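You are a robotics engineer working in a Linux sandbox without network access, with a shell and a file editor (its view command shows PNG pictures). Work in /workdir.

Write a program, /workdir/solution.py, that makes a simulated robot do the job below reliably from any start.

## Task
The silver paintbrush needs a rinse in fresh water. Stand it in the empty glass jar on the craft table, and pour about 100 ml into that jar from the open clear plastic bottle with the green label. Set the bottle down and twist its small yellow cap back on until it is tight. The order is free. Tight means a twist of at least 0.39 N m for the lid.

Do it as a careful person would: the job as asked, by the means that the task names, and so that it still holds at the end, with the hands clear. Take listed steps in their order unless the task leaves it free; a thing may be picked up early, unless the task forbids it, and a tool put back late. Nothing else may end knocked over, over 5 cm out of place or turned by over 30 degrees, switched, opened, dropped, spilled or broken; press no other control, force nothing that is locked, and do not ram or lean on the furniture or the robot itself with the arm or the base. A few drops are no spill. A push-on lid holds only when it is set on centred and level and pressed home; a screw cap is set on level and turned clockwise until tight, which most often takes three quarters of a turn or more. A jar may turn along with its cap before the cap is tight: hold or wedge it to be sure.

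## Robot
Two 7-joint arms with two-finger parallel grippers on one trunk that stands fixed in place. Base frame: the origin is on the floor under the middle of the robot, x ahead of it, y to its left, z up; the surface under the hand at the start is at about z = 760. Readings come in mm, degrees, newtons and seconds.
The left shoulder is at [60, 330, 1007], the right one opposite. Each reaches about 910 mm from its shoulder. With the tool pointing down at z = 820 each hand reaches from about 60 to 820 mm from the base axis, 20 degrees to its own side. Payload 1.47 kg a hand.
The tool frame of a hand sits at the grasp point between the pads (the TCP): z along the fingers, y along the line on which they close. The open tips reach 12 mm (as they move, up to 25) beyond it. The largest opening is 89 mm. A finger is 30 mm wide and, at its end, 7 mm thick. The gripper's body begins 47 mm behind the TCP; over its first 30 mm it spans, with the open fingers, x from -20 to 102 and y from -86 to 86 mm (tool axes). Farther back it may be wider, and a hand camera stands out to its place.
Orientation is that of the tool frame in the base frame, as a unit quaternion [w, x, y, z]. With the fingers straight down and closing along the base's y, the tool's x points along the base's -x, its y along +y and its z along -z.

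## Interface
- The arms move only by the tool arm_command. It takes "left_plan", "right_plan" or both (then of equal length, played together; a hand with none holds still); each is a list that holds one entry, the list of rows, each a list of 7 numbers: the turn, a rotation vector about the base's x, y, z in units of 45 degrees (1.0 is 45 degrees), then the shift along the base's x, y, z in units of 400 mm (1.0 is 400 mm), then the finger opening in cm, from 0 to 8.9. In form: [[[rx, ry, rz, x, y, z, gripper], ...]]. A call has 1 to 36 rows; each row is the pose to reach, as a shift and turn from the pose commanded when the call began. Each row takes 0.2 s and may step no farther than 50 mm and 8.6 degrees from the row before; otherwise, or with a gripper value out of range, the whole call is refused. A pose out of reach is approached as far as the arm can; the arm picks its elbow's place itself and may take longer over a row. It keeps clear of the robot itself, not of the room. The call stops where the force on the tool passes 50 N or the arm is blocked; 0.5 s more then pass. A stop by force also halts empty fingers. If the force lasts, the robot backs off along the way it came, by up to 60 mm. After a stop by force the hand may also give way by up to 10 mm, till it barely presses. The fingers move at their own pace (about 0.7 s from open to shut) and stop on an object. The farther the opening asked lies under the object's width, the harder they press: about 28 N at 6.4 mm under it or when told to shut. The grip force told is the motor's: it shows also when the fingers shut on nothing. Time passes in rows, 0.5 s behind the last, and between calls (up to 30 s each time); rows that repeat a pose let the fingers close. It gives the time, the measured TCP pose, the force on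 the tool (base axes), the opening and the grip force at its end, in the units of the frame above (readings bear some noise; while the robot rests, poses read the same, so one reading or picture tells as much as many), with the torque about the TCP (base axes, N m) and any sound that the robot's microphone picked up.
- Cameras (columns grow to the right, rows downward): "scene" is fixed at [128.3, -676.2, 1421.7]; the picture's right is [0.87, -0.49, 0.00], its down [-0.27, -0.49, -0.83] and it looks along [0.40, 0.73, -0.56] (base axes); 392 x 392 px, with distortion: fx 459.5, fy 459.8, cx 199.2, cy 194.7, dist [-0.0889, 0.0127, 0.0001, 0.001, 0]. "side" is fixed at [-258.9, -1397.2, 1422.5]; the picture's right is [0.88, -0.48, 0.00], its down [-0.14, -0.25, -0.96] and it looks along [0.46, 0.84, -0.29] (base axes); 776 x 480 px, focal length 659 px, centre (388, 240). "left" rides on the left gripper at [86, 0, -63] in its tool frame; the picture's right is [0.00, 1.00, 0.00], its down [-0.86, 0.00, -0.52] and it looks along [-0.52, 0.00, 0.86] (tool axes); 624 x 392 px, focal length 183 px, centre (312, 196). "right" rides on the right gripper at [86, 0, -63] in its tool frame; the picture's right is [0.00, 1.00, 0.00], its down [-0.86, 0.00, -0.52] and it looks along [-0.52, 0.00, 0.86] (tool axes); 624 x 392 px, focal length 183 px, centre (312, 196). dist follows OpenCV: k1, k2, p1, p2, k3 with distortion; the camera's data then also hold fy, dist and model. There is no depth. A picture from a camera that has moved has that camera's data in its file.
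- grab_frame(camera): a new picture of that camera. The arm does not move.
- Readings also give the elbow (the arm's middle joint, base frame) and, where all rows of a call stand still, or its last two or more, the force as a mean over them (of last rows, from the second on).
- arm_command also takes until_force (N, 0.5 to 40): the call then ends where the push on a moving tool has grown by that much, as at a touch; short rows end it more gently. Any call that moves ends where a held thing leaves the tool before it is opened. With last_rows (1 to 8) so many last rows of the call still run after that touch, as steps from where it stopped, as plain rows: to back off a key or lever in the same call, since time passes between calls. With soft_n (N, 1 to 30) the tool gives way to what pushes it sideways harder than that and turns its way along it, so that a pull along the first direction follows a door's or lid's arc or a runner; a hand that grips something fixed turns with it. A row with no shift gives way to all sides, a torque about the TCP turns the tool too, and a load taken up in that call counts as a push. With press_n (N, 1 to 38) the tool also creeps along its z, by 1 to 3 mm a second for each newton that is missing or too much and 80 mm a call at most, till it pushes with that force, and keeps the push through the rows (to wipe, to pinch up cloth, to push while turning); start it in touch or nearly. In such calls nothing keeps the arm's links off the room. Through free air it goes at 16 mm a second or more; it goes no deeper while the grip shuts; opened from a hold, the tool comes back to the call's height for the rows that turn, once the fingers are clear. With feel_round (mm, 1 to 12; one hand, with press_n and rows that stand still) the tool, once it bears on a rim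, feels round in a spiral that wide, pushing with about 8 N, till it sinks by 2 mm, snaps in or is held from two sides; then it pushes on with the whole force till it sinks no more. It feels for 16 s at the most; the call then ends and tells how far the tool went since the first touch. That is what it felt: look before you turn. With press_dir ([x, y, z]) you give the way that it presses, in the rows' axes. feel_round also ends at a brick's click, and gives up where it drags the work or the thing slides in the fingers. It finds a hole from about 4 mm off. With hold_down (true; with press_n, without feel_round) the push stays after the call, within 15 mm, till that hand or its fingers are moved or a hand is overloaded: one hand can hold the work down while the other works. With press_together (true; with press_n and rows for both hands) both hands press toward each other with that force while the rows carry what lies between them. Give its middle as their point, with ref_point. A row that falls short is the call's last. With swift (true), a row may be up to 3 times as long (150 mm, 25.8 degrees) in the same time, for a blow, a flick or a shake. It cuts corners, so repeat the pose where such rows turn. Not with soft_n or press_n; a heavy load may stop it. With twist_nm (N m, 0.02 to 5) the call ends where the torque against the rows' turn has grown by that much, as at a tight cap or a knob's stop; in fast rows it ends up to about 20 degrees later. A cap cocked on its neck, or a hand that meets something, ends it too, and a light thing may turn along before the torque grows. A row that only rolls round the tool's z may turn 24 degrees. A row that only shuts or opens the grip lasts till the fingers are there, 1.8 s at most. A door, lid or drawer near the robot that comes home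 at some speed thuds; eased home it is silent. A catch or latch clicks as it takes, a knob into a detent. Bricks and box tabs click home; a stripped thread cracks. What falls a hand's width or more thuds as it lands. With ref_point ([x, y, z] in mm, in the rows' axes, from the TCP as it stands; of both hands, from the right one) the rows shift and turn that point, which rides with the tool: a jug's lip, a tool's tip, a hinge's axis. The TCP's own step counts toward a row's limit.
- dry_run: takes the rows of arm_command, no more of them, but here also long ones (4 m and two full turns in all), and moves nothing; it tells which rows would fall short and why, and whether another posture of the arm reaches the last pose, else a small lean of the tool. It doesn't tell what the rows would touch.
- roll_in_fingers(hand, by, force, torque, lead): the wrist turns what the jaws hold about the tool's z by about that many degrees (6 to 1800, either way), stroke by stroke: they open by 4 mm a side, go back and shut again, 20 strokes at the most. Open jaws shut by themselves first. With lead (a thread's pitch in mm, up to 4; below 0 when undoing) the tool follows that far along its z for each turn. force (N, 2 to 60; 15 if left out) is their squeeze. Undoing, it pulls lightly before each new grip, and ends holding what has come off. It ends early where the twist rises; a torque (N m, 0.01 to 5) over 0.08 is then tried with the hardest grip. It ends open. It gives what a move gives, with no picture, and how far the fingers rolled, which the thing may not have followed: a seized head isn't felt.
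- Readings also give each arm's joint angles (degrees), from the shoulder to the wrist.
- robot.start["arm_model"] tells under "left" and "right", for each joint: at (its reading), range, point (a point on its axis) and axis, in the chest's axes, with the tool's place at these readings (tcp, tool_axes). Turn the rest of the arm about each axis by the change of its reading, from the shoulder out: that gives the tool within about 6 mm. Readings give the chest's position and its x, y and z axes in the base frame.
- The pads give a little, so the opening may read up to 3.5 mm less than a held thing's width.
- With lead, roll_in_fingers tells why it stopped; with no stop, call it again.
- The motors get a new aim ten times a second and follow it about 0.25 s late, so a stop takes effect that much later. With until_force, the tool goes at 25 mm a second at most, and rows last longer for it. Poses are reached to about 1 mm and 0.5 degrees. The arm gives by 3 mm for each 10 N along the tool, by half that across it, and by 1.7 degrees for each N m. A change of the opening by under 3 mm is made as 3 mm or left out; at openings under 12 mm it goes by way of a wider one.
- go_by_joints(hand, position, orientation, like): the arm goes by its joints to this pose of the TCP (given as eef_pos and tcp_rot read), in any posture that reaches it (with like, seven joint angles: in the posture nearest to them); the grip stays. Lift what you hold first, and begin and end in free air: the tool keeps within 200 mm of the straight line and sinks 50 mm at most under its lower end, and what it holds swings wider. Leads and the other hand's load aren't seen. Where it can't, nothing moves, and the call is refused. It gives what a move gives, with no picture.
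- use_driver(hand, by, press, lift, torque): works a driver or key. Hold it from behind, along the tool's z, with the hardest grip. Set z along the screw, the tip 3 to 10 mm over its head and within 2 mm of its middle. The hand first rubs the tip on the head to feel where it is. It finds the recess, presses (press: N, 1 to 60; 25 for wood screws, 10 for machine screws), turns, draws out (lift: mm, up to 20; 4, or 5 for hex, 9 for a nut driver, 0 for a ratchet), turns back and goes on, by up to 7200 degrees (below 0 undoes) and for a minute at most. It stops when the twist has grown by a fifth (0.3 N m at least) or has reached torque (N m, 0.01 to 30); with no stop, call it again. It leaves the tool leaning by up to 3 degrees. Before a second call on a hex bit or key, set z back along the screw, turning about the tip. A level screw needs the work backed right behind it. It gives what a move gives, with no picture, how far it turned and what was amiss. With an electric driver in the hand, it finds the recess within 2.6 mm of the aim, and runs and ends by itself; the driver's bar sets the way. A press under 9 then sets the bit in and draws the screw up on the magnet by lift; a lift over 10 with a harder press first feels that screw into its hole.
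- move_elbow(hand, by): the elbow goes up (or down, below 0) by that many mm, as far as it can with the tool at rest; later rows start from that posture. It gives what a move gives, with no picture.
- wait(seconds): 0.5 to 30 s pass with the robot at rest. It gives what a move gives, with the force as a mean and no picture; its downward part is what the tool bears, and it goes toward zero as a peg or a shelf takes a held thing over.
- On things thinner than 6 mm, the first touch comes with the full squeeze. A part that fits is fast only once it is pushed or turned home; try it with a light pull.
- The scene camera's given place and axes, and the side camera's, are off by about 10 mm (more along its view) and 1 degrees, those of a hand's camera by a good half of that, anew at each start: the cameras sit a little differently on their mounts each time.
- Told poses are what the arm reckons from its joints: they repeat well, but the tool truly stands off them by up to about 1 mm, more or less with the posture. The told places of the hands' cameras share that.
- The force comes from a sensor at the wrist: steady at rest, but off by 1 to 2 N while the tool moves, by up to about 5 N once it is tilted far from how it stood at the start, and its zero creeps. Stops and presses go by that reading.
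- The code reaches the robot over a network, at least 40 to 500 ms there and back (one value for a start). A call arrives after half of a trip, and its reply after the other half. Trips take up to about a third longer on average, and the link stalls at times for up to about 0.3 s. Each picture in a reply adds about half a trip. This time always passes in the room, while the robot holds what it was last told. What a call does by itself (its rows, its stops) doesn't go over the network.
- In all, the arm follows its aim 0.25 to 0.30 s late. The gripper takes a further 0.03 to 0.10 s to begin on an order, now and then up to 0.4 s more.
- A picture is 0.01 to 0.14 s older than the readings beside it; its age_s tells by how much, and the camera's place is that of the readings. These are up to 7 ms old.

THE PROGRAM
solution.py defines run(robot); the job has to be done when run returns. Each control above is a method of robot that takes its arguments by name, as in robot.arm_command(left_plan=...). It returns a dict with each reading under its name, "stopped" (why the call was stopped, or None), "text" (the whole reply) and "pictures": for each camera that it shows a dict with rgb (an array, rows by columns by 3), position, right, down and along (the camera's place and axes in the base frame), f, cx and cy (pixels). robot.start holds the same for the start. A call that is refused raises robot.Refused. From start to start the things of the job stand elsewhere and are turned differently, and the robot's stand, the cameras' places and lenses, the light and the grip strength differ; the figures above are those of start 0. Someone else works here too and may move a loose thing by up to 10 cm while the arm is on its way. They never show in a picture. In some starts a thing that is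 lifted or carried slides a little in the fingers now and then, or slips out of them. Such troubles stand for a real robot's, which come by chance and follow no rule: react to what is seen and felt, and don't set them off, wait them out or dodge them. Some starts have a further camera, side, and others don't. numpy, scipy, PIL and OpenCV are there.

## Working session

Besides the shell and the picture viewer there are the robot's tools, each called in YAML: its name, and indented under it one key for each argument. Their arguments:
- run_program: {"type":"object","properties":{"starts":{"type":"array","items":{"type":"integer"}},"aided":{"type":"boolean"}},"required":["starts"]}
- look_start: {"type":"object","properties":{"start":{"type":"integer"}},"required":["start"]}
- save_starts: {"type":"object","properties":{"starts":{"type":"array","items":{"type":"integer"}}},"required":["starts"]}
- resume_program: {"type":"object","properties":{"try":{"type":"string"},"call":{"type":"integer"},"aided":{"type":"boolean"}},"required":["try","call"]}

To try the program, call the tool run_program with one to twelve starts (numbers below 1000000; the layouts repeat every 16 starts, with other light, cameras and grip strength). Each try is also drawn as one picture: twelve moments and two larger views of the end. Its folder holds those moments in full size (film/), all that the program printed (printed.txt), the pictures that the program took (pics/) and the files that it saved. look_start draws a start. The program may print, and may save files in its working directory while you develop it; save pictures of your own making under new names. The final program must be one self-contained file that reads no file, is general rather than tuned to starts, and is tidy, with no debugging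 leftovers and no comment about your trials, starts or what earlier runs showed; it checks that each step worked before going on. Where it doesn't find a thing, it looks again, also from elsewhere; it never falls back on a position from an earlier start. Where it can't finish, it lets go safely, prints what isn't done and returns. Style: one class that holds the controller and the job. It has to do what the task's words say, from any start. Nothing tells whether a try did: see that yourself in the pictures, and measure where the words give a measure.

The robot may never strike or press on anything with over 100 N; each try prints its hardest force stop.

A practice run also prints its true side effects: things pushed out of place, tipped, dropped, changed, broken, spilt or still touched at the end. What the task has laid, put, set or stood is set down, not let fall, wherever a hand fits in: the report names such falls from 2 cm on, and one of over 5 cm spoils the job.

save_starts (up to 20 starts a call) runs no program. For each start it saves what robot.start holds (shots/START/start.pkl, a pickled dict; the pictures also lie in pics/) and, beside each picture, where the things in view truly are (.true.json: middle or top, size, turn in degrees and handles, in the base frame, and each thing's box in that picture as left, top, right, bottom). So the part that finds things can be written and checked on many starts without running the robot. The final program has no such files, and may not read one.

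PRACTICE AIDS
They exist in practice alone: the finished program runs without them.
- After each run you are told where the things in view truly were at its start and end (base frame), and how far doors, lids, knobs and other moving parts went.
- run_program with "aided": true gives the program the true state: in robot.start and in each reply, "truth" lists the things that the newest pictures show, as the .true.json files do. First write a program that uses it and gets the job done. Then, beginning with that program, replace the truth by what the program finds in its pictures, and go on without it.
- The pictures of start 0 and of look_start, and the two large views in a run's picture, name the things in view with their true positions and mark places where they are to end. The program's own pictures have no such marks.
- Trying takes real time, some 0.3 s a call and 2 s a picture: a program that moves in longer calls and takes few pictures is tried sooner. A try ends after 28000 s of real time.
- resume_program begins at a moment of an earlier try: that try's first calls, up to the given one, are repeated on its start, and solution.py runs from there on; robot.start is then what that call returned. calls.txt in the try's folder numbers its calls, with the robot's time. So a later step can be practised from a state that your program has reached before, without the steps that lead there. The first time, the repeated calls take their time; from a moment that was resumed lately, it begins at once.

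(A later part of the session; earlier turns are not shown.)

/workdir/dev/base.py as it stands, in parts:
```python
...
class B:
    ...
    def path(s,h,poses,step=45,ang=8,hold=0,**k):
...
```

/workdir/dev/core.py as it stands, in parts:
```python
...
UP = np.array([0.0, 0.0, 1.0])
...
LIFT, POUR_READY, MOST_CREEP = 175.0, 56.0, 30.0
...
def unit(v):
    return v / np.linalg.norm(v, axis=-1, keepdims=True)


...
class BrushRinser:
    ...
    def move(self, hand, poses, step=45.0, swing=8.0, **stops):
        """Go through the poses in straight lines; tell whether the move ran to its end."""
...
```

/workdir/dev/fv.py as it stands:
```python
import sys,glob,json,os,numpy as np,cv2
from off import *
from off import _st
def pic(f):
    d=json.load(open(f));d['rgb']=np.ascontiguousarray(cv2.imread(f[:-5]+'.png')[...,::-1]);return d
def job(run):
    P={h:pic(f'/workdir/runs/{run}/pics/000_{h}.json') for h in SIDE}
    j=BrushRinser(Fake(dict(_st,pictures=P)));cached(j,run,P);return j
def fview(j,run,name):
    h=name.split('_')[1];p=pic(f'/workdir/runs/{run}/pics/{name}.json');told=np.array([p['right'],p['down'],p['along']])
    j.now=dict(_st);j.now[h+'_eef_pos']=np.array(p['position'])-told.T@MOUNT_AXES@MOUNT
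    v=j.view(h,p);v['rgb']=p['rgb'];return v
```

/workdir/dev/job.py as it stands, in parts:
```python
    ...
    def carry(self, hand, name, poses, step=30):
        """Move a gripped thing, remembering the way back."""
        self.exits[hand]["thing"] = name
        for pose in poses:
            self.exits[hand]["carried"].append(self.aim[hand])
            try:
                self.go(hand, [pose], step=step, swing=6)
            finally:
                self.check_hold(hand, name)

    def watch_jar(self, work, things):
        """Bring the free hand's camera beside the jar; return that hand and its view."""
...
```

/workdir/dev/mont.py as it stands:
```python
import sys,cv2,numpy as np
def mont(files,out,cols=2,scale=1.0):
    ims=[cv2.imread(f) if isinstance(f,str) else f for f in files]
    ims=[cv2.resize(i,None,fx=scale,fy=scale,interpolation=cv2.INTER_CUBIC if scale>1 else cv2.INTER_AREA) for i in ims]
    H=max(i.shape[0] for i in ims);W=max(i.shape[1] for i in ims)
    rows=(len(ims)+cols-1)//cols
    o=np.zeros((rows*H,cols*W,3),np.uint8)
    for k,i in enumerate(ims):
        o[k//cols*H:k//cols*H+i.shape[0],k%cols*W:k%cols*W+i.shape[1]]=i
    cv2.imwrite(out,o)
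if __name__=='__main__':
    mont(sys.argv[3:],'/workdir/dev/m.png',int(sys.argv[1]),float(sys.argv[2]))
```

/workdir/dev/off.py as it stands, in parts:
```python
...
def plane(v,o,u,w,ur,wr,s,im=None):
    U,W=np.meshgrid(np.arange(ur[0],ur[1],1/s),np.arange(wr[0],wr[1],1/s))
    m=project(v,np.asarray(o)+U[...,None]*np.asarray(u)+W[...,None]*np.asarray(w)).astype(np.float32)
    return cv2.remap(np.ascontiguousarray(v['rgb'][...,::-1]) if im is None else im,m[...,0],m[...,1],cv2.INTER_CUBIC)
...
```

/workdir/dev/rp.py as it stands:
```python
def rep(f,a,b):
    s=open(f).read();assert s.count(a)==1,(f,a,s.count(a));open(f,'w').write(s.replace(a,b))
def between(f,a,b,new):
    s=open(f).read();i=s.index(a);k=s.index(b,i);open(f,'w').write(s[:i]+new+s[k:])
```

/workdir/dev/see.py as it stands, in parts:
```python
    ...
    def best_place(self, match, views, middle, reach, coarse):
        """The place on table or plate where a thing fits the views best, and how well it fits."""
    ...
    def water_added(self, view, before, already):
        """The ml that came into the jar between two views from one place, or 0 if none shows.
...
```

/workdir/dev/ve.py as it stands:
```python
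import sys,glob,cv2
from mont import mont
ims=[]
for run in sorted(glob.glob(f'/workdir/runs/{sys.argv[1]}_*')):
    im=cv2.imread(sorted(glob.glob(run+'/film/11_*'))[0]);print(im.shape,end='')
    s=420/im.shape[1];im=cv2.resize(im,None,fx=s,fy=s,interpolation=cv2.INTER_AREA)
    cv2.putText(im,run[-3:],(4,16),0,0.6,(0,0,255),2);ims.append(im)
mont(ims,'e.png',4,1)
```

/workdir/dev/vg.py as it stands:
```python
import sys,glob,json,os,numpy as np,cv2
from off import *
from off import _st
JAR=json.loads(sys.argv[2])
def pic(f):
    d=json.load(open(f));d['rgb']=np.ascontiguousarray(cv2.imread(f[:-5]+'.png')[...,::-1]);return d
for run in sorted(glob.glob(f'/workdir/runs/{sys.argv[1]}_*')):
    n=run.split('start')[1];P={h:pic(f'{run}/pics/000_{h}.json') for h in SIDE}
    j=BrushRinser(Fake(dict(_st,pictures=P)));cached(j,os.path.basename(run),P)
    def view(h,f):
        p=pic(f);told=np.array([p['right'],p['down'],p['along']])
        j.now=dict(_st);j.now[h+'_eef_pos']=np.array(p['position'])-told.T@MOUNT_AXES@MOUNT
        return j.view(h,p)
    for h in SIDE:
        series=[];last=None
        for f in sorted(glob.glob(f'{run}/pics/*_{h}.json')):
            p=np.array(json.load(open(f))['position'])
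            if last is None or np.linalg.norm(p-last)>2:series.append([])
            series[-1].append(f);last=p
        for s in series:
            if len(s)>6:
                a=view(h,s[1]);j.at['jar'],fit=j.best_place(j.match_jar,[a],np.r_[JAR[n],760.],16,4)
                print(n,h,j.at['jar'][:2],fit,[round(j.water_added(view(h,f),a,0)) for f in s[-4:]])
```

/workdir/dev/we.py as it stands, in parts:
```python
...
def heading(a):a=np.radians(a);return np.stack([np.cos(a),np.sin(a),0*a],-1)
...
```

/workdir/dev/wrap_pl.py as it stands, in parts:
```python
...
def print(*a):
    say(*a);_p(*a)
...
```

```bash
cd /workdir/dev; for n in 465 $(seq 474 484); do echo "$n printed: [$(cat ../runs/045_start$n/printed.txt)] rolls $(grep -c roll_in ../runs/045_start$n/calls.txt) waits $(grep -c ' wait' ../runs/045_start$n/calls.txt)"; done; J='{"465":[341,-227],"474":[367,-314],"475":[321,46],"476":[430,-322],"477":[334,-322],"478":[320,-340],"479":[295,32],"480":[324,-156],"481":[341,-227],"482":[326,-89],"483":[400,-385],"484":[306,-317]}'; python vg.py 045 "$J"; python vf.py 045 "$J"; cp m.png m1.png; python ve.py 045; echo; rm -f m.png; timeout 300 python vh.py 045; cmp ../solution.py ../runs/045_start484/solution.py && echo same-file
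```

```text
465 printed: [] rolls 1 waits 1
474 printed: [] rolls 1 waits 1
475 printed: [] rolls 1 waits 1
476 printed: [] rolls 1 waits 1
477 printed: [] rolls 1 waits 1
478 printed: [] rolls 1 waits 1
479 printed: [] rolls 1 waits 1
480 printed: [] rolls 1 waits 1
481 printed: [] rolls 1 waits 1
482 printed: [] rolls 1 waits 1
483 printed: [] rolls 1 waits 2
484 printed: [] rolls 1 waits 1
465 right [ 339.53 -226.6 ] [0.77] [78, 80, 95, 102]
474 right [ 365.93 -309.73] [0.71] [78, 90, 96, 97]
475 left [317.27  45.07] [0.72] [88, 92, 104, 92]
476 left [ 427.2  -323.47] [0.58] [76, 86, 94, 100]
477 left [ 335.2  -323.87] [0.76] [85, 91, 101, 97]
478 left [ 320.27 -340.53] [0.62] [78, 82, 98, 95]
479 left [292.2   30.93] [0.73] [90, 87, 96, 101]
480 right [ 322.13 -156.13] [0.69] [92, 92, 108, 95]
481 right [ 339.93 -224.87] [0.76] [71, 81, 94, 96]
482 right [326.8  -89.67] [0.7] [75, 85, 94, 100]
483 left [ 401.2  -385.53] [0.5] [12, 22, 26, 31]
483 left [ 400.4  -385.93] [0.66] [80, 84, 88, 94]
484 right [ 304.53 -312.6 ] [0.7] [87, 90, 101, 106]
(400, 640, 3)(400, 640, 3)(400, 640, 3)(400, 640, 3)(400, 640, 3)(400, 640, 3)(400, 640, 3)(400, 640, 3)(400, 640, 3)(400, 640, 3)(400, 640, 3)(400, 640, 3)
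465 calls to pour 41 pour to twist 99 after twist 49 collar slid: []
474 calls to pour 36 pour to twist 109 after twist 49 collar slid: []
475 calls to pour 36 pour to twist 111 after twist 49 collar slid: []
476 calls to pour 41 pour to twist 103 after twist 49 collar slid: []
477 calls to pour 36 pour to twist 103 after twist 49 collar slid: []
478 calls to pour 36 pour to twist 103 after twist 49 collar slid: []
479 calls to pour 69 pour to twist 116 after twist 49 collar slid: []
480 calls to pour 36 pour to twist 133 after twist 49 collar slid: []
481 calls to pour 41 pour to twist 103 after twist 49 collar slid: []
482 calls to pour 75 pour to twist 105 after twist 49 collar slid: []
483 calls to pour 61 pour to twist 193 after twist 49 collar slid: []
484 calls to pour 36 pour to twist 107 after twist 49 collar slid: []
same-file
```

View /workdir/dev/m1.png

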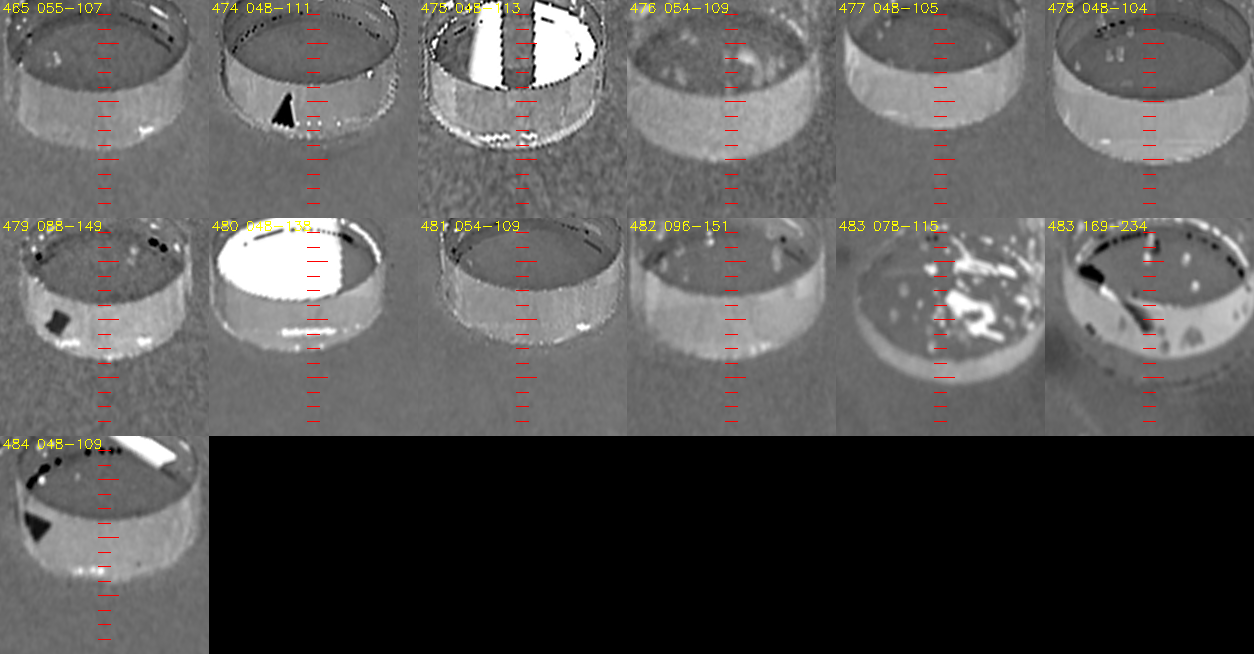

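View /workdir/dev/e.png

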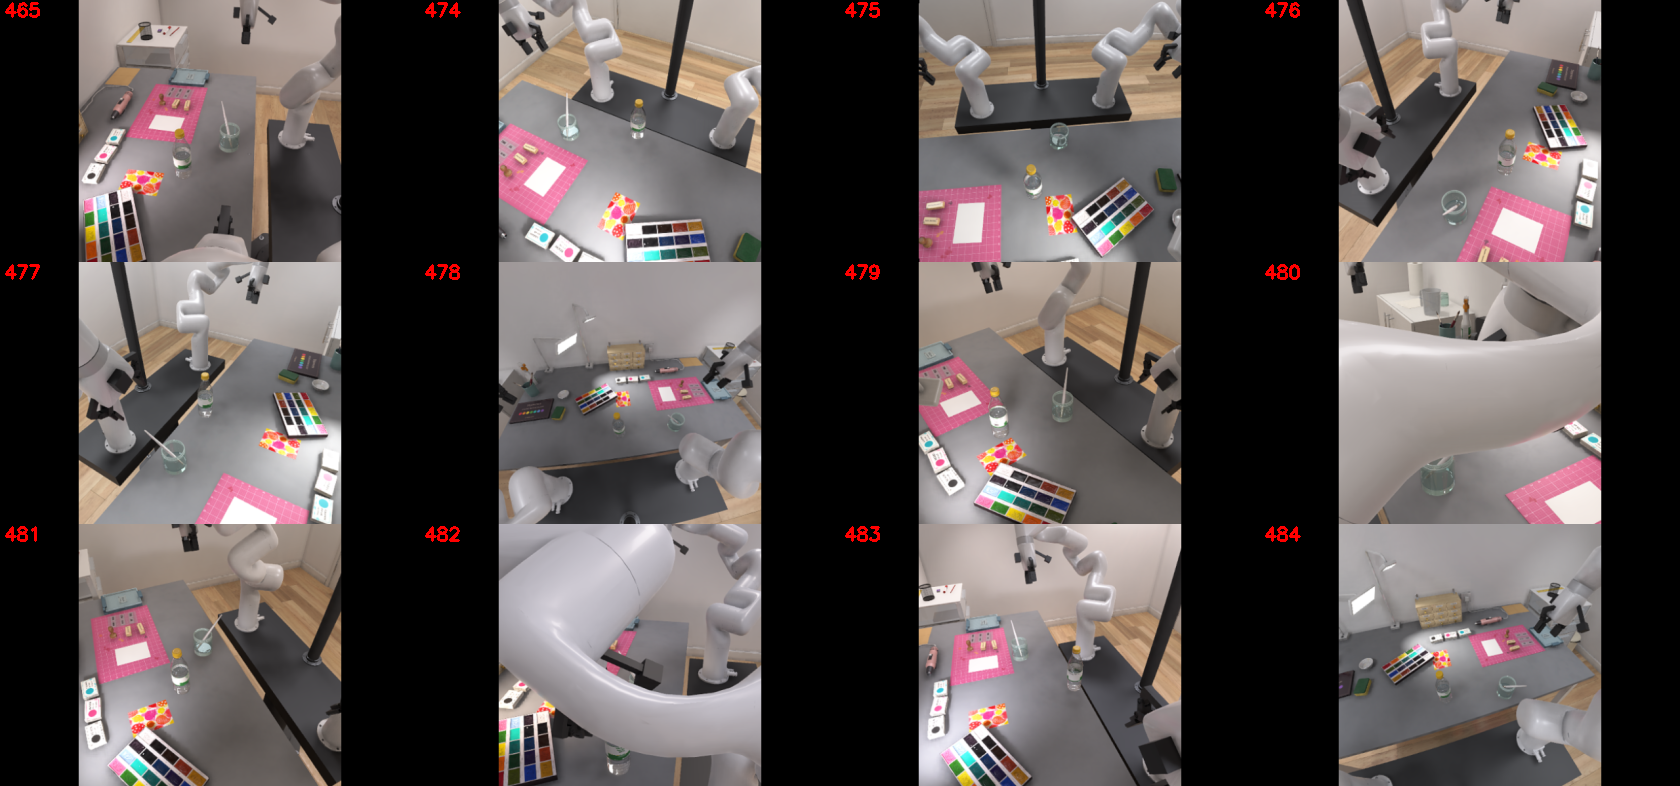

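```bash
cd /workdir/dev; cat > vm.py <<'E'
from fv import *
from off import _st
from scipy.spatial.transform import Rotation
run='045_start483';j=job(run)
fs=[os.path.basename(f)[:-5] for f in sorted(glob.glob(f'/workdir/runs/{run}/pics/*_left.json'))]
print(' '.join(os.path.basename(f)[:-5] for f in sorted(glob.glob(f'/workdir/runs/{run}/pics/*.json'))))
ims=[]
for lo,hi,al in ((78,116,(0,)),(169,235,(0,20,31,40))):
    s=[x for x in fs if lo<=int(x[:3])<hi];a=fview(j,run,s[0]);c,fit=j.best_place(j.match_jar,[a],np.r_[400,-385,760.],16,4);j.at['jar']=c
    print(a['place'].round(),c,fit)
    for A in al:print(A,[round(j.water_added(fview(j,run,x),a,A)) for x in s[6:]])
    print('jarfit',[(x[:3],*(lambda r:(round(float(np.linalg.norm(r[0]-c))),round(float(r[1][0]),2)))(j.best_place(j.match_jar,[fview(j,run,x)],c,16,4))) for x in s[-4:]])
    t=a['place']-c;right=unit(np.cross(UP,t));toward=unit(t*[1,1,0])
    for x,diff in ((s[0],0),(s[-1],0),(s[-1],1)):
        b=fview(j,run,x);d=cv2.cvtColor(np.clip(110+(b['light']-a['light']-np.median(b['light']-a['light']))*300,0,255).astype(np.uint8),8)
        im=plane(b,c+39.5*toward,right,-UP,(-42,42),(-65,12),5,d if diff else None)
        if not diff:im=cv2.convertScaleAbs(im,alpha=2.2,beta=-130)
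        for z in range(-5,61,5):
            y=int((65-z)*5);cv2.line(im,(200,y),(210 if z%20 else 225,y),(0,0,255),1)
        cv2.putText(im,x,(2,14),0,0.55,(0,255,255),1);ims.append(im)
mont(ims,'m.png',3,1)
E
python vm.py
```

```text
000_left 000_right 000_scene 000_side 015_left 022_right 028_right 034_left 040_right 046_right 050_right 055_right 058_right 062_left 065_left 073_right 078_left 080_left 082_left 085_left 087_left 090_left 092_left 094_left 097_left 099_left 101_left 104_left 106_left 108_left 110_left 113_left 115_left 120_left 133_right 141_right 144_right 149_right 151_right 155_left 157_left 165_right 169_left 172_left 174_left 176_left 178_left 180_left 182_left 185_left 187_left 189_left 191_left 193_left 195_left 198_left 200_left 202_left 204_left 206_left 208_left 210_left 213_left 215_left 217_left 219_left 221_left 223_left 225_left 227_left 229_left 231_left 234_left 249_right 256_left 260_left 268_left 272_left 275_left 287_left 290_left 306_left 312_right 317_right 326_left 329_left 331_left 334_left 340_left
[ 507. -265.  883.] [ 401.2  -385.53  760.  ] [0.5]
0 [0, 0, 0, 0, 0, 0, 0, 12, 22, 26, 31]
jarfit [('108', 0, 0.6), ('110', 0, 0.58), ('113', 4, 0.6), ('115', 21, 0.39)]
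[ 527. -287.  884.] [ 400.4  -385.93  760.  ] [0.66]
0 [0, 0, 0, 0, 0, 0, 0, 0, 0, 0, 0, 0, 0, 0, 34, 44, 52, 55, 62, 72, 78, 80, 84, 88, 94]
20 [0, 0, 0, 0, 0, 0, 0, 0, 0, 0, 0, 0, 0, 4, 20, 28, 35, 37, 45, 56, 60, 62, 65, 71, 76]
31 [0, 0, 0, 0, 0, 0, 0, 0, 0, 0, 0, 0, 0, 0, 20, 28, 35, 37, 45, 56, 60, 62, 65, 71, 76]
40 [0, 0, 0, 0, 0, 0, 0, 0, 0, 0, 0, 0, 0, 0, 20, 28, 35, 37, 45, 56, 60, 62, 65, 71, 76]
jarfit [('227', 0, 0.69), ('229', 1, 0.71), ('231', 0, 0.69), ('234', 1, 0.67)]
```

View /workdir/dev/m.png

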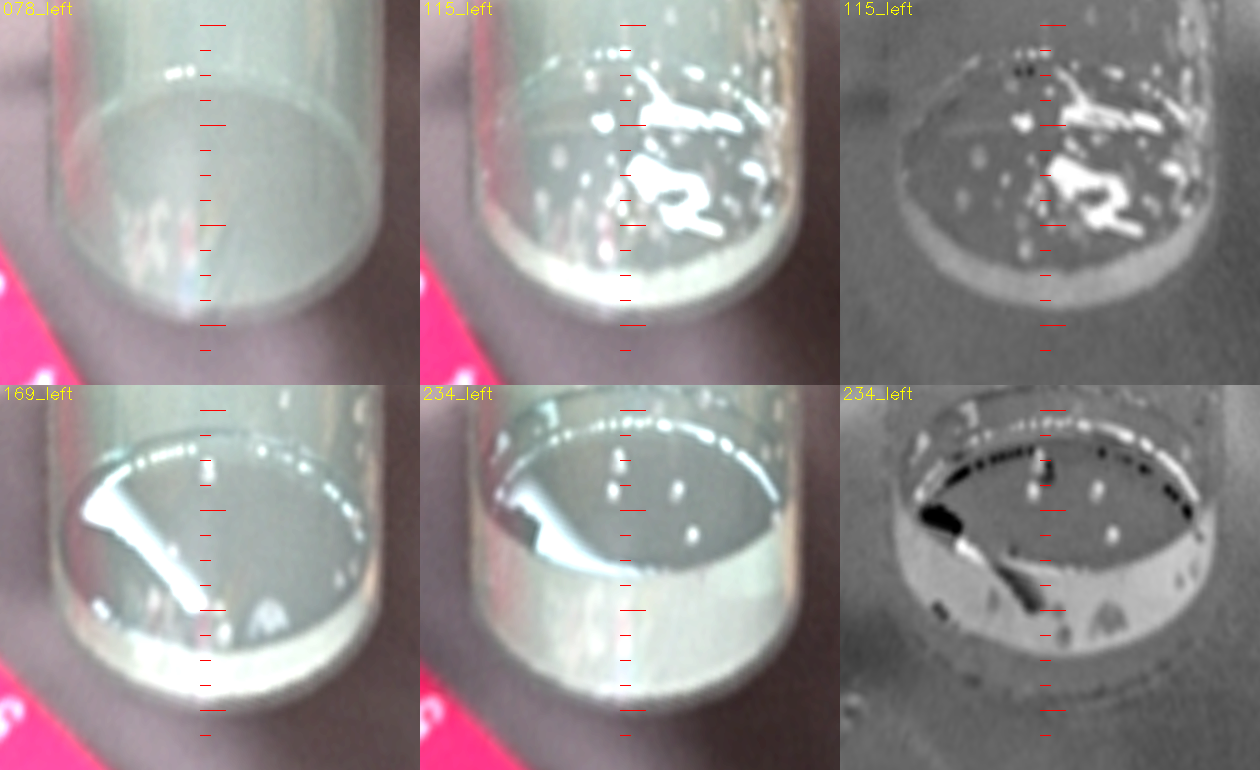

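```bash
cd /workdir/dev; cat > vn.py <<'E'
from fv import *
run='045_start483';j=job(run);c=np.array([401.2,-385.5,760])
for x in ('108_left','110_left','113_left','115_left','120_left'):
    v=fview(j,run,x);print(x,v['place'].round(),[(r,*(lambda q:(round(float(np.linalg.norm(q[0]-c))),round(float(q[1][0]),2)))(j.best_place(j.match_jar,[v],c,r,4))) for r in (4,16)])
v=fview(j,run,'110_left')
print('as if moved:')
for d in (15,20,30,50,80):
    print(d,[round(float(j.best_place(j.match_jar,[v],c+d*heading(a),4,4)[1][0]),2) for a in range(0,360,45)])
E
python vn.py; grep -n -A8 "def gauge" job.py
```

```text
108_left [ 507. -265.  883.] [(4, 0, 0.6), (16, 0, 0.6)]
110_left [ 507. -265.  883.] [(4, 0, 0.58), (16, 0, 0.58)]
113_left [ 507. -265.  883.] [(4, 4, 0.6), (16, 4, 0.6)]
115_left [ 507. -265.  883.] [(4, 5, 0.59), (16, 21, 0.39)]
120_left [ 507. -266. 1105.] [(4, 2, 0.65), (16, 2, 0.65)]
as if moved:
15 [0.5, 0.58, 0.48, 0.58, 0.58, 0.43, 0.5, 0.58]
20 [0.45, 0.49, 0.37, 0.52, 0.45, 0.43, 0.36, 0.42]
30 [0.23, 0.42, 0.27, 0.25, 0.23, 0.41, 0.19, 0.31]
50 [0.15, 0.23, 0.23, 0.13, 0.14, 0.19, 0.21, 0.19]
80 [0.13, 0.16, 0.17, -0.06, 0.0, 0.07, 0.1, 0.15]
112:        def gauge():
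113-            view = self.look(watcher)
114-            place, fits = self.best_place(self.match_jar, [view], self.at["jar"], 16, 4)
115-            if fits[0] < 0.25 or np.linalg.norm(place - self.at["jar"]) > LEEWAY["jar"]:
116-                self.unsure.add("jar")
117-                raise RuntimeError("the jar has moved")
118-            self.follow_collar(view, hand)
119-            forces.append(self.now[hand + "_wrist_force"][2])
120-            added = self.water_added(view, before, already)
```

```bash
cd /workdir/dev; mkdir -p bak45; cp core.py cam.py see.py job.py bak45/; cp ../solution.py bak45/solution_final.py; python - <<'E'
from rp import *
rep('job.py','''            place, fits = self.best_place(self.match_jar, [view], self.at["jar"], 16, 4)
''','''            found = [self.best_place(self.match_jar, [view], self.at["jar"], reach, 4) for reach in (4, 16)]
            place, fits = max(found, key=lambda match: match[1][0])
''')
rep('job.py','''        finally:
            self.move(hand, [pose_at(max(tilt - 10, POUR_READY))''','''        finally:
            # A pour that is broken off runs on for some seconds after the last reading.
            self.poured += min(4 * rate, 12)
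            self.move(hand, [pose_at(max(tilt - 10, POUR_READY))''')
E
./mk.sh final; awk 'length>110' ../solution.py | wc -l; diff bak45/solution_final.py ../solution.py; python - <<'E'
import sys;sys.path.insert(0,'/workdir/dev')
from fv import *
run='045_start483';j=job(run);c=np.array([401.2,-385.5,760])
def check(v,at):
    found=[j.best_place(j.match_jar,[v],at,reach,4) for reach in (4,16)]
    place,fits=max(found,key=lambda match:match[1][0]);return bool(fits[0]<0.25 or np.linalg.norm(place-at)>12)
v=fview(j,run,'115_left');print('alarm at 115:',check(v,c))
v=fview(j,run,'110_left');print({d:sum(check(v,c+d*heading(a)) for a in range(0,360,45)) for d in (20,30,50,80)})
E
```

```text
1343 ../solution.py
0
1073c1073,1074
<             place, fits = self.best_place(self.match_jar, [view], self.at["jar"], 16, 4)
---
>             found = [self.best_place(self.match_jar, [view], self.at["jar"], reach, 4) for reach in (4, 16)]
>             place, fits = max(found, key=lambda match: match[1][0])
1105a1107,1108
>             # A pour that is broken off runs on for some seconds after the last reading.
>             self.poured += min(4 * rate, 12)
alarm at 115: False
{20: 8, 30: 8, 50: 8, 80: 8}
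```

run_program:
  starts: [483,485,486,487,488,489,490,491,492,493,494]

```text
start 483: the program ran to its end; ended at 442 s after 219 calls; force stops 0; side effects: none; picture: runs/046_start483/film.png
truly, at the start (base frame, mm): round paintbrush middle [626.0, -51.0, 777.0], turned 90.0 degrees; rinse jar top [400.0, -385.0, 765.0], turned 172.0 degrees; water bottle middle [221.0, -104.0, 866.0], turned -107.0 degrees; rinsing jar middle [400.0, -385.0, 810.0], turned 172.0 degrees; lid middle [350.0, 70.0, 766.0], turned -90.0 degrees; balloon card middle [596.0, -38.0, 760.0], turned -90.0 degrees; black paint pan middle [598.0, 85.0, 774.0], turned -60.0 degrees; sepia paint pan middle [571.0, 133.0, 774.0], turned -60.0 degrees; white paint pan middle [626.0, 37.0, 774.0], turned -60.0 degrees; rust paint pan middle [544.0, 180.0, 774.0], turned -60.0 degrees; indigo paint pan middle [635.0, 106.0, 774.0], turned -60.0 degrees; ochre paint pan middle [517.0, 228.0, 773.0], turned -60.0 degrees; navy paint pan middle [608.0, 154.0, 774.0], turned -60.0 degrees; purple paint pan middle [662.0, 58.0, 774.0], turned -60.0 degrees; violet paint pan middle [581.0, 201.0, 774.0], turned -60.0 degrees; watercolour box middle [623.0, 162.0, 770.0], turned -60.0 degrees
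truly, at the end (base frame, mm): round paintbrush middle [407.0, -407.0, 852.0], turned 100.0 degrees; rinse jar top [400.0, -385.0, 765.0], turned 172.0 degrees; water bottle middle [221.0, -104.0, 866.0], turned -116.0 degrees; rinsing jar middle [400.0, -385.0, 810.0], turned 172.0 degrees; lid middle [221.0, -104.0, 970.0], turned 0.0 degrees; sponge middle [515.0, 420.0, 776.0]; happy birthday stamp middle [525.0, -520.0, 774.0], turned -86.0 degrees

start 485: the program ran to its end; ended at 507 s after 229 calls; force stops 0; side effects: none; picture: runs/046_start485/film.png
truly, at the start (base frame, mm): round paintbrush middle [626.0, -51.0, 777.0], turned 90.0 degrees; rinse jar top [357.0, -420.0, 765.0], turned -53.0 degrees; water bottle middle [231.0, 78.0, 866.0], turned -74.0 degrees; rinsing jar middle [357.0, -420.0, 810.0], turned -53.0 degrees; lid middle [350.0, 70.0, 766.0], turned -90.0 degrees; sepia paint pan middle [571.0, 133.0, 774.0], turned -60.0 degrees; black paint pan middle [598.0, 85.0, 774.0], turned -60.0 degrees; rust paint pan middle [544.0, 180.0, 774.0], turned -60.0 degrees; white paint pan middle [626.0, 37.0, 774.0], turned -60.0 degrees; navy paint pan middle [608.0, 154.0, 774.0], turned -60.0 degrees; ochre paint pan middle [517.0, 228.0, 773.0], turned -60.0 degrees
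truly, at the end (base frame, mm): round paintbrush middle [334.0, -384.0, 851.0], turned 101.0 degrees; rinse jar top [330.0, -361.0, 765.0], turned -54.0 degrees; water bottle middle [229.0, 79.0, 866.0], turned -74.0 degrees; rinsing jar middle [330.0, -361.0, 810.0], turned -54.0 degrees; lid middle [229.0, 79.0, 970.0], turned 0.0 degrees; sponge middle [515.0, 420.0, 776.0]; happy birthday stamp middle [525.0, -520.0, 774.0], turned -86.0 degrees

start 486: the program ran to its end; ended at 515 s after 243 calls; force stops 0; side effects: none; picture: runs/046_start486/film.png
truly, at the start (base frame, mm): round paintbrush middle [626.0, -51.0, 777.0], turned 90.0 degrees; rinse jar top [264.0, -340.0, 765.0], turned 90.0 degrees; water bottle middle [263.0, 13.0, 866.0], turned -48.0 degrees; rinsing jar middle [264.0, -340.0, 810.0], turned 90.0 degrees; lid middle [350.0, 70.0, 766.0], turned -90.0 degrees; rust paint pan middle [544.0, 180.0, 774.0], turned -60.0 degrees; sepia paint pan middle [571.0, 133.0, 774.0], turned -60.0 degrees; ochre paint pan middle [517.0, 228.0, 773.0], turned -60.0 degrees; black paint pan middle [598.0, 85.0, 774.0], turned -60.0 degrees; violet paint pan middle [581.0, 201.0, 774.0], turned -60.0 degrees; navy paint pan middle [608.0, 154.0, 774.0], turned -60.0 degrees; cobalt paint pan middle [554.0, 249.0, 773.0], turned -60.0 degrees; happy birthday stamp middle [525.0, -520.0, 774.0], turned -86.0 degrees; white paint pan middle [626.0, 37.0, 774.0], turned -60.0 degrees; blank card middle [595.0, -385.0, 762.0], turned -92.0 degrees; indigo paint pan middle [635.0, 106.0, 774.0], turned -60.0 degrees
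truly, at the end (base frame, mm): round paintbrush middle [293.0, -432.0, 852.0], turned 19.0 degrees; rinse jar top [314.0, -423.0, 765.0], turned 89.0 degrees; water bottle middle [254.0, 10.0, 866.0], turned -39.0 degrees; rinsing jar middle [314.0, -423.0, 810.0], turned 89.0 degrees; sponge middle [515.0, 420.0, 776.0]; happy birthday stamp middle [525.0, -520.0, 774.0], turned -86.0 degrees; lid middle [254.0, 10.0, 970.0], turned 9.0 degrees
truly, parts that move: stamp press lid turns from 0 (shut) to 178 (open) degrees: -0.2 at the start, -0.2 to -0.2 on the way, -0.2 at the end

start 487: the program ran to its end; ended at 522 s after 219 calls; force stops 0; side effects: none; picture: runs/046_start487/film.png
truly, at the start (base frame, mm): round paintbrush middle [676.0, -2.0, 777.0], turned 90.0 degrees; rinse jar top [350.0, -198.0, 765.0], turned 133.0 degrees; water bottle middle [424.0, -17.0, 866.0], turned 94.0 degrees; rinsing jar middle [350.0, -198.0, 810.0], turned 133.0 degrees; lid middle [400.0, 120.0, 766.0], turned -90.0 degrees; rust paint pan middle [594.0, 230.0, 774.0], turned -60.0 degrees; sepia paint pan middle [621.0, 183.0, 774.0], turned -60.0 degrees; ochre paint pan middle [567.0, 278.0, 773.0], turned -60.0 degrees; black paint pan middle [648.0, 135.0, 774.0], turned -60.0 degrees
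truly, at the end (base frame, mm): round paintbrush middle [442.0, -190.0, 852.0], turned 160.0 degrees; rinse jar top [420.0, -181.0, 765.0], turned 133.0 degrees; water bottle middle [424.0, -19.0, 866.0], turned 93.0 degrees; rinsing jar middle [420.0, -181.0, 810.0], turned 133.0 degrees

start 488: the program ran to its end; ended at 431 s after 187 calls; force stops 0; side effects: none; picture: runs/046_start488/film.png
truly, at the start (base frame, mm): round paintbrush middle [626.0, 48.0, 777.0], turned 90.0 degrees; rinse jar top [359.0, -322.0, 765.0], turned 80.0 degrees; water bottle middle [396.0, 290.0, 866.0], turned -25.0 degrees; rinsing jar middle [359.0, -322.0, 810.0], turned 80.0 degrees; lid middle [350.0, 170.0, 766.0], turned -90.0 degrees; balloon card middle [596.0, 62.0, 760.0], turned -90.0 degrees
truly, at the end (base frame, mm): round paintbrush middle [354.0, -300.0, 852.0], turned -80.0 degrees; rinse jar top [359.0, -323.0, 765.0], turned 80.0 degrees; water bottle middle [396.0, 292.0, 866.0], turned -25.0 degrees; rinsing jar middle [359.0, -323.0, 810.0], turned 80.0 degrees; lid middle [396.0, 292.0, 970.0], turned 1.0 degrees; happy birthday stamp middle [525.0, -420.0, 774.0], turned -86.0 degrees; sponge middle [515.0, 520.0, 776.0]; ochre paint pan middle [517.0, 328.0, 773.0], turned -60.0 degrees
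truly, parts that move: stamp press lid turns from 0 (shut) to 178 (open) degrees: -0.2 at the start, -0.2 to -0.2 on the way, -0.2 at the end

start 489: the program ran to its end; ended at 499 s after 257 calls; force stops 0; side effects: none; picture: runs/046_start489/film.png
truly, at the start (base frame, mm): round paintbrush middle [626.0, 48.0, 777.0], turned 90.0 degrees; rinse jar top [257.0, -64.0, 765.0], turned -158.0 degrees; water bottle middle [555.0, -40.0, 866.0], turned 97.0 degrees; rinsing jar middle [257.0, -64.0, 810.0], turned -158.0 degrees; lid middle [350.0, 170.0, 766.0], turned -90.0 degrees
truly, at the end (base frame, mm): round paintbrush middle [255.0, -8.0, 852.0], turned 60.0 degrees; rinse jar top [266.0, 12.0, 765.0], turned -158.0 degrees; water bottle middle [556.0, -59.0, 866.0], turned 105.0 degrees; rinsing jar middle [266.0, 12.0, 810.0], turned -158.0 degrees; happy birthday stamp middle [525.0, -420.0, 774.0], turned -86.0 degrees; sponge middle [515.0, 520.0, 776.0]; ochre paint pan middle [517.0, 328.0, 773.0], turned -60.0 degrees

start 490: the program ran to its end; ended at 409 s after 191 calls; force stops 0; side effects: none; picture: runs/046_start490/film.png
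truly, at the start (base frame, mm): round paintbrush middle [626.0, 48.0, 777.0], turned 90.0 degrees; rinse jar top [367.0, -314.0, 765.0], turned 159.0 degrees; water bottle middle [241.0, -31.0, 866.0], turned 141.0 degrees; rinsing jar middle [367.0, -314.0, 810.0], turned 159.0 degrees; lid middle [350.0, 170.0, 766.0], turned -90.0 degrees
truly, at the end (base frame, mm): round paintbrush middle [360.0, -291.0, 852.0], turned -81.0 degrees; water bottle middle [237.0, -31.0, 866.0], turned 150.0 degrees; rinsing jar middle [367.0, -314.0, 810.0], turned 159.0 degrees; happy birthday stamp middle [525.0, -420.0, 774.0], turned -86.0 degrees; lid middle [237.0, -31.0, 970.0], turned 4.0 degrees; sponge middle [515.0, 520.0, 776.0]; ochre paint pan middle [517.0, 328.0, 773.0], turned -60.0 degrees

start 491: the program ran to its end; ended at 487 s after 238 calls; force stops 0; side effects: none; picture: runs/046_start491/film.png
truly, at the start (base frame, mm): round paintbrush middle [676.0, -2.0, 777.0], turned 90.0 degrees; rinse jar top [321.0, 46.0, 765.0], turned -3.0 degrees; water bottle middle [550.0, -83.0, 866.0], turned 16.0 degrees; rinsing jar middle [321.0, 46.0, 810.0], turned -3.0 degrees; lid middle [400.0, 120.0, 766.0], turned -90.0 degrees
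truly, at the end (base frame, mm): round paintbrush middle [338.0, -49.0, 852.0], turned 158.0 degrees; rinse jar top [318.0, -37.0, 765.0], turned -3.0 degrees; water bottle middle [549.0, -84.0, 866.0], turned 15.0 degrees; rinsing jar middle [318.0, -37.0, 810.0], turned -3.0 degrees; lid middle [549.0, -84.0, 970.0], turned 6.0 degrees

start 492: the program ran to its end; ended at 380 s after 199 calls; force stops 0; side effects: none; picture: runs/046_start492/film.png
truly, at the start (base frame, mm): round paintbrush middle [676.0, 49.0, 777.0], turned 90.0 degrees; rinse jar top [430.0, -322.0, 765.0], turned 2.0 degrees; water bottle middle [521.0, -70.0, 866.0], turned 153.0 degrees; rinsing jar middle [430.0, -322.0, 810.0], turned 2.0 degrees; lid middle [400.0, 170.0, 766.0], turned -90.0 degrees
truly, at the end (base frame, mm): round paintbrush middle [418.0, -340.0, 852.0], turned 60.0 degrees; rinse jar top [431.0, -320.0, 765.0], turned 2.0 degrees; water bottle middle [519.0, -70.0, 866.0], turned 153.0 degrees; rinsing jar middle [431.0, -320.0, 810.0], turned 2.0 degrees; lid middle [519.0, -70.0, 970.0], turned 2.0 degrees
truly, parts that move: stamp press lid turns from 0 (shut) to 178 (open) degrees: -0.2 at the start, -0.2 to -0.2 on the way, -0.2 at the end

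start 493: the program ran to its end; ended at 431 s after 184 calls; force stops 0; side effects: none; picture: runs/046_start493/film.png
truly, at the start (base frame, mm): round paintbrush middle [676.0, -51.0, 777.0], turned 90.0 degrees; rinse jar top [334.0, -322.0, 765.0], turned -14.0 degrees; water bottle middle [298.0, -31.0, 866.0], turned 85.0 degrees; rinsing jar middle [334.0, -322.0, 810.0], turned -14.0 degrees; lid middle [400.0, 70.0, 766.0], turned -90.0 degrees; rust paint pan middle [594.0, 180.0, 774.0], turned -60.0 degrees; sepia paint pan middle [621.0, 133.0, 774.0], turned -60.0 degrees; ochre paint pan middle [567.0, 228.0, 773.0], turned -60.0 degrees; black paint pan middle [648.0, 85.0, 774.0], turned -60.0 degrees; balloon card middle [646.0, -38.0, 760.0], turned -90.0 degrees; white paint pan middle [676.0, 37.0, 774.0], turned -60.0 degrees; violet paint pan middle [631.0, 201.0, 774.0], turned -60.0 degrees; navy paint pan middle [658.0, 154.0, 774.0], turned -60.0 degrees; cobalt paint pan middle [604.0, 249.0, 773.0], turned -60.0 degrees; indigo paint pan middle [685.0, 106.0, 774.0], turned -60.0 degrees; watercolour box middle [673.0, 162.0, 770.0], turned -60.0 degrees
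truly, at the end (base frame, mm): round paintbrush middle [314.0, -330.0, 852.0], turned 20.0 degrees; rinse jar top [336.0, -321.0, 765.0], turned -13.0 degrees; water bottle middle [297.0, -30.0, 866.0], turned 84.0 degrees; rinsing jar middle [336.0, -321.0, 810.0], turned -13.0 degrees; lid middle [297.0, -30.0, 970.0], turned 7.0 degrees

start 494: the program ran to its end; ended at 514 s after 240 calls; force stops 0; side effects: none; picture: runs/046_start494/film.png
truly, at the start (base frame, mm): round paintbrush middle [626.0, -52.0, 777.0], turned 90.0 degrees; rinse jar top [320.0, -340.0, 765.0], turned -84.0 degrees; water bottle middle [328.0, 3.0, 866.0], turned -76.0 degrees; rinsing jar middle [320.0, -340.0, 810.0], turned -84.0 degrees; lid middle [350.0, 70.0, 766.0], turned -90.0 degrees; sepia paint pan middle [571.0, 133.0, 774.0], turned -60.0 degrees; rust paint pan middle [544.0, 180.0, 774.0], turned -60.0 degrees; black paint pan middle [598.0, 85.0, 774.0], turned -60.0 degrees; ochre paint pan middle [517.0, 228.0, 773.0], turned -60.0 degrees; white paint pan middle [626.0, 37.0, 774.0], turned -60.0 degrees; balloon card middle [596.0, -38.0, 760.0], turned -90.0 degrees; navy paint pan middle [608.0, 153.0, 774.0], turned -60.0 degrees; violet paint pan middle [581.0, 201.0, 774.0], turned -60.0 degrees; indigo paint pan middle [635.0, 106.0, 774.0], turned -60.0 degrees; cobalt paint pan middle [554.0, 249.0, 773.0], turned -60.0 degrees; watercolour box middle [623.0, 162.0, 770.0], turned -60.0 degrees
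truly, at the end (base frame, mm): round paintbrush middle [327.0, -398.0, 851.0], turned 17.0 degrees; rinse jar top [349.0, -390.0, 765.0], turned -85.0 degrees; water bottle middle [321.0, 11.0, 866.0], turned -75.0 degrees; rinsing jar middle [349.0, -390.0, 810.0], turned -85.0 degrees; sponge middle [515.0, 420.0, 776.0]; happy birthday stamp middle [525.0, -520.0, 774.0], turned -86.0 degrees; lid middle [321.0, 11.0, 970.0], turned 6.0 degrees
truly, parts that move: stamp press lid turns from 0 (shut) to 178 (open) degrees: -0.2 at the start, -0.2 to -0.2 on the way, -0.2 at the end
```

```bash
cd /workdir/dev; for n in 483 $(seq 485 494); do echo "$n printed: [$(cat ../runs/046_start$n/printed.txt)] rolls $(grep -c roll_in ../runs/046_start$n/calls.txt) waits $(grep -c ' wait' ../runs/046_start$n/calls.txt)"; done; J='{"483":[400,-385],"485":[330,-361],"486":[314,-423],"487":[420,-181],"488":[359,-322],"489":[266,12],"490":[367,-314],"491":[318,-37],"492":[430,-322],"493":[334,-322],"494":[349,-390]}'; timeout 60 python vg.py 046 "$J"; python vf.py 046 "$J"; cp m.png m1.png; python ve.py 046; echo; rm -f m.png; timeout 90 python vh.py 046; cmp ../solution.py ../runs/046_start494/solution.py && echo same-file
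```

```text
483 printed: [] rolls 1 waits 1
485 printed: [] rolls 1 waits 1
486 printed: [] rolls 1 waits 1
487 printed: [] rolls 1 waits 1
488 printed: [] rolls 1 waits 1
489 printed: [] rolls 1 waits 1
490 printed: [] rolls 1 waits 1
491 printed: [] rolls 1 waits 1
492 printed: [] rolls 1 waits 1
493 printed: [] rolls 1 waits 1
494 printed: [] rolls 1 waits 5
483 left [ 401.73 -385.13] [0.52] [71, 86, 97, 94]
485 left [ 329.47 -365.93] [0.72] [86, 92, 95, 98]
486 left [ 310.8  -427.13] [0.73] [78, 91, 94, 96]
487 right [ 418.53 -177.67] [0.74] [82, 87, 95, 94]
488 left [ 357.93 -324.8 ] [0.65] [86, 94, 97, 101]
489 right [262.4   11.47] [0.69] [81, 81, 94, 96]
490 left [ 368.6 -317.2] [0.68] [82, 81, 102, 102]
491 left [315.73 -38.47] [0.77] [90, 95, 108, 106]
492 left [ 432.13 -323.47] [0.65] [90, 87, 101, 105]
493 left [ 336.93 -324.8 ] [0.74] [88, 90, 97, 106]
494 left [ 343.67 -393.2 ] [0.72] [81, 88, 97, 102]
(400, 640, 3)(400, 640, 3)(400, 640, 3)(400, 640, 3)(400, 640, 3)(400, 640, 3)(400, 640, 3)(400, 640, 3)(400, 640, 3)(400, 640, 3)(400, 640, 3)
483 calls to pour 61 pour to twist 109 after twist 49 collar slid: []
485 calls to pour 69 pour to twist 111 after twist 49 collar slid: []
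486 calls to pour 93 pour to twist 101 after twist 49 collar slid: [('025', 'left', 0.55)]
487 calls to pour 69 pour to twist 101 after twist 49 collar slid: []
488 calls to pour 36 pour to twist 102 after twist 49 collar slid: []
489 calls to pour 69 pour to twist 139 after twist 49 collar slid: []
490 calls to pour 36 pour to twist 106 after twist 49 collar slid: []
491 calls to pour 70 pour to twist 119 after twist 49 collar slid: []
492 calls to pour 41 pour to twist 109 after twist 49 collar slid: []
493 calls to pour 36 pour to twist 99 after twist 49 collar slid: []
494 calls to pour 69 pour to twist 122 after twist 49 collar slid: []
same-file
```

View /workdir/dev/m1.png

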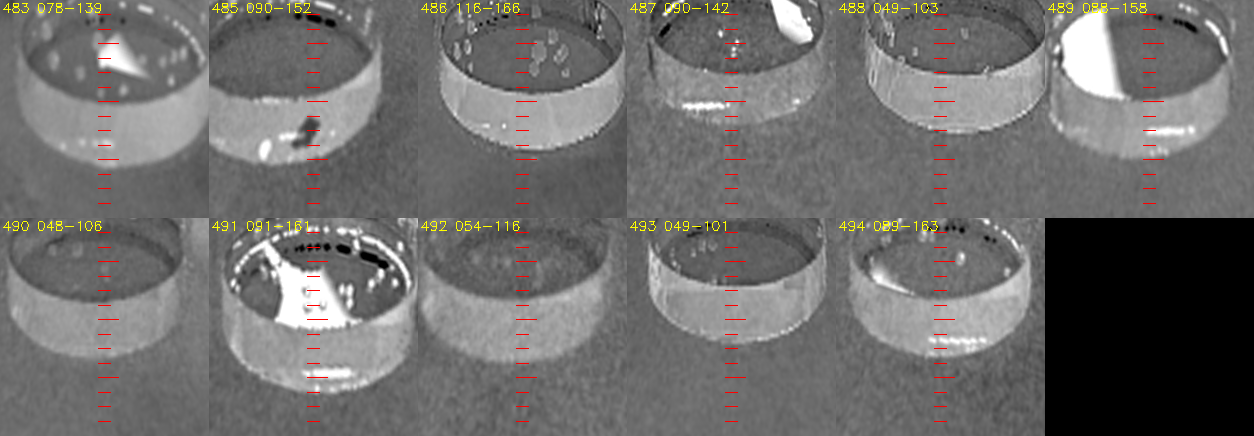

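View /workdir/dev/e.png

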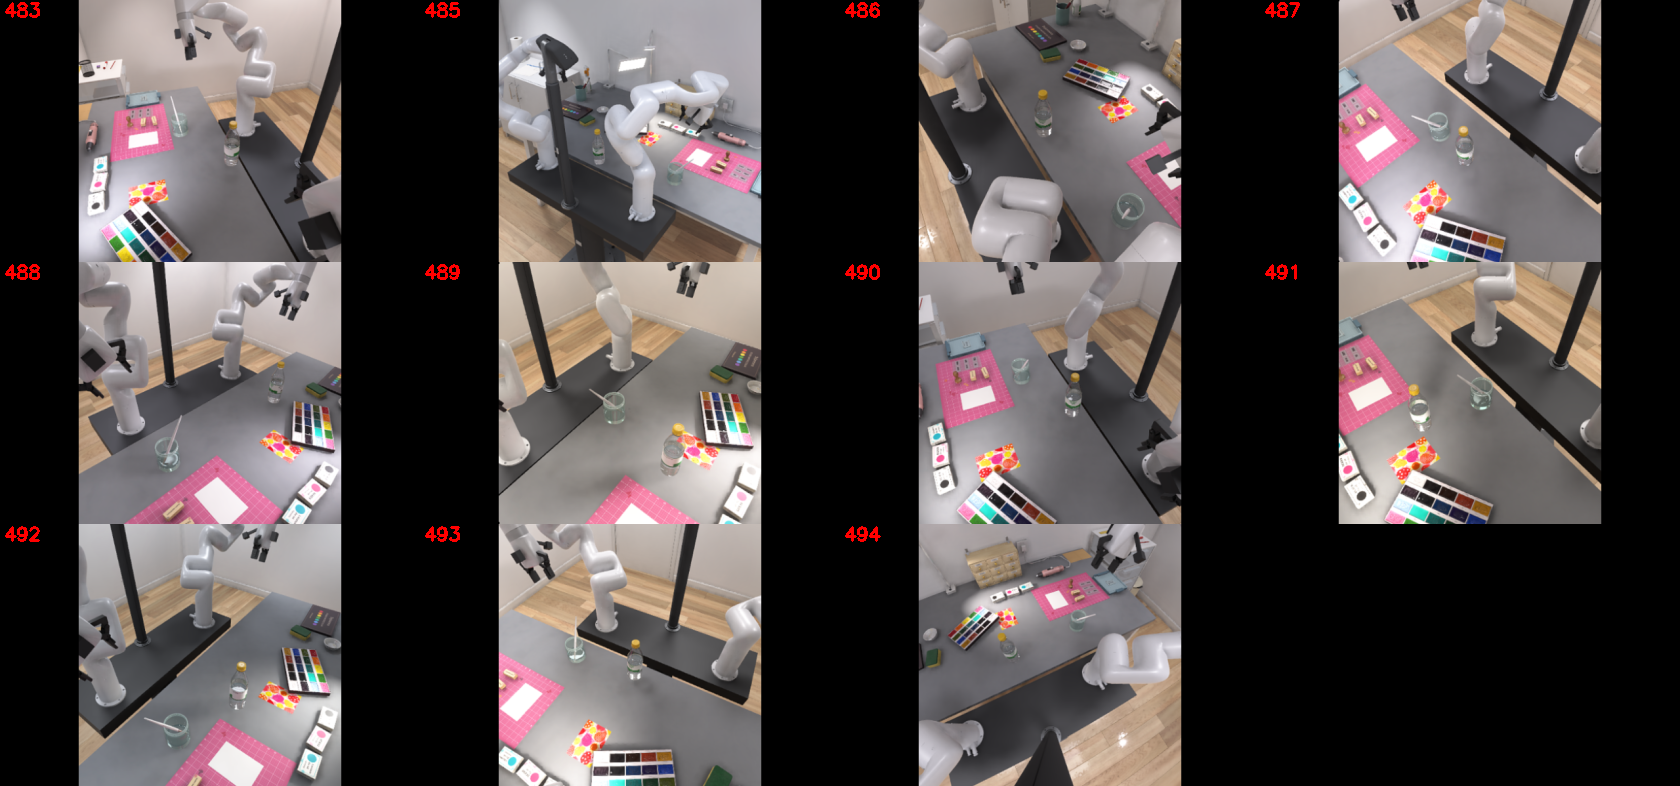

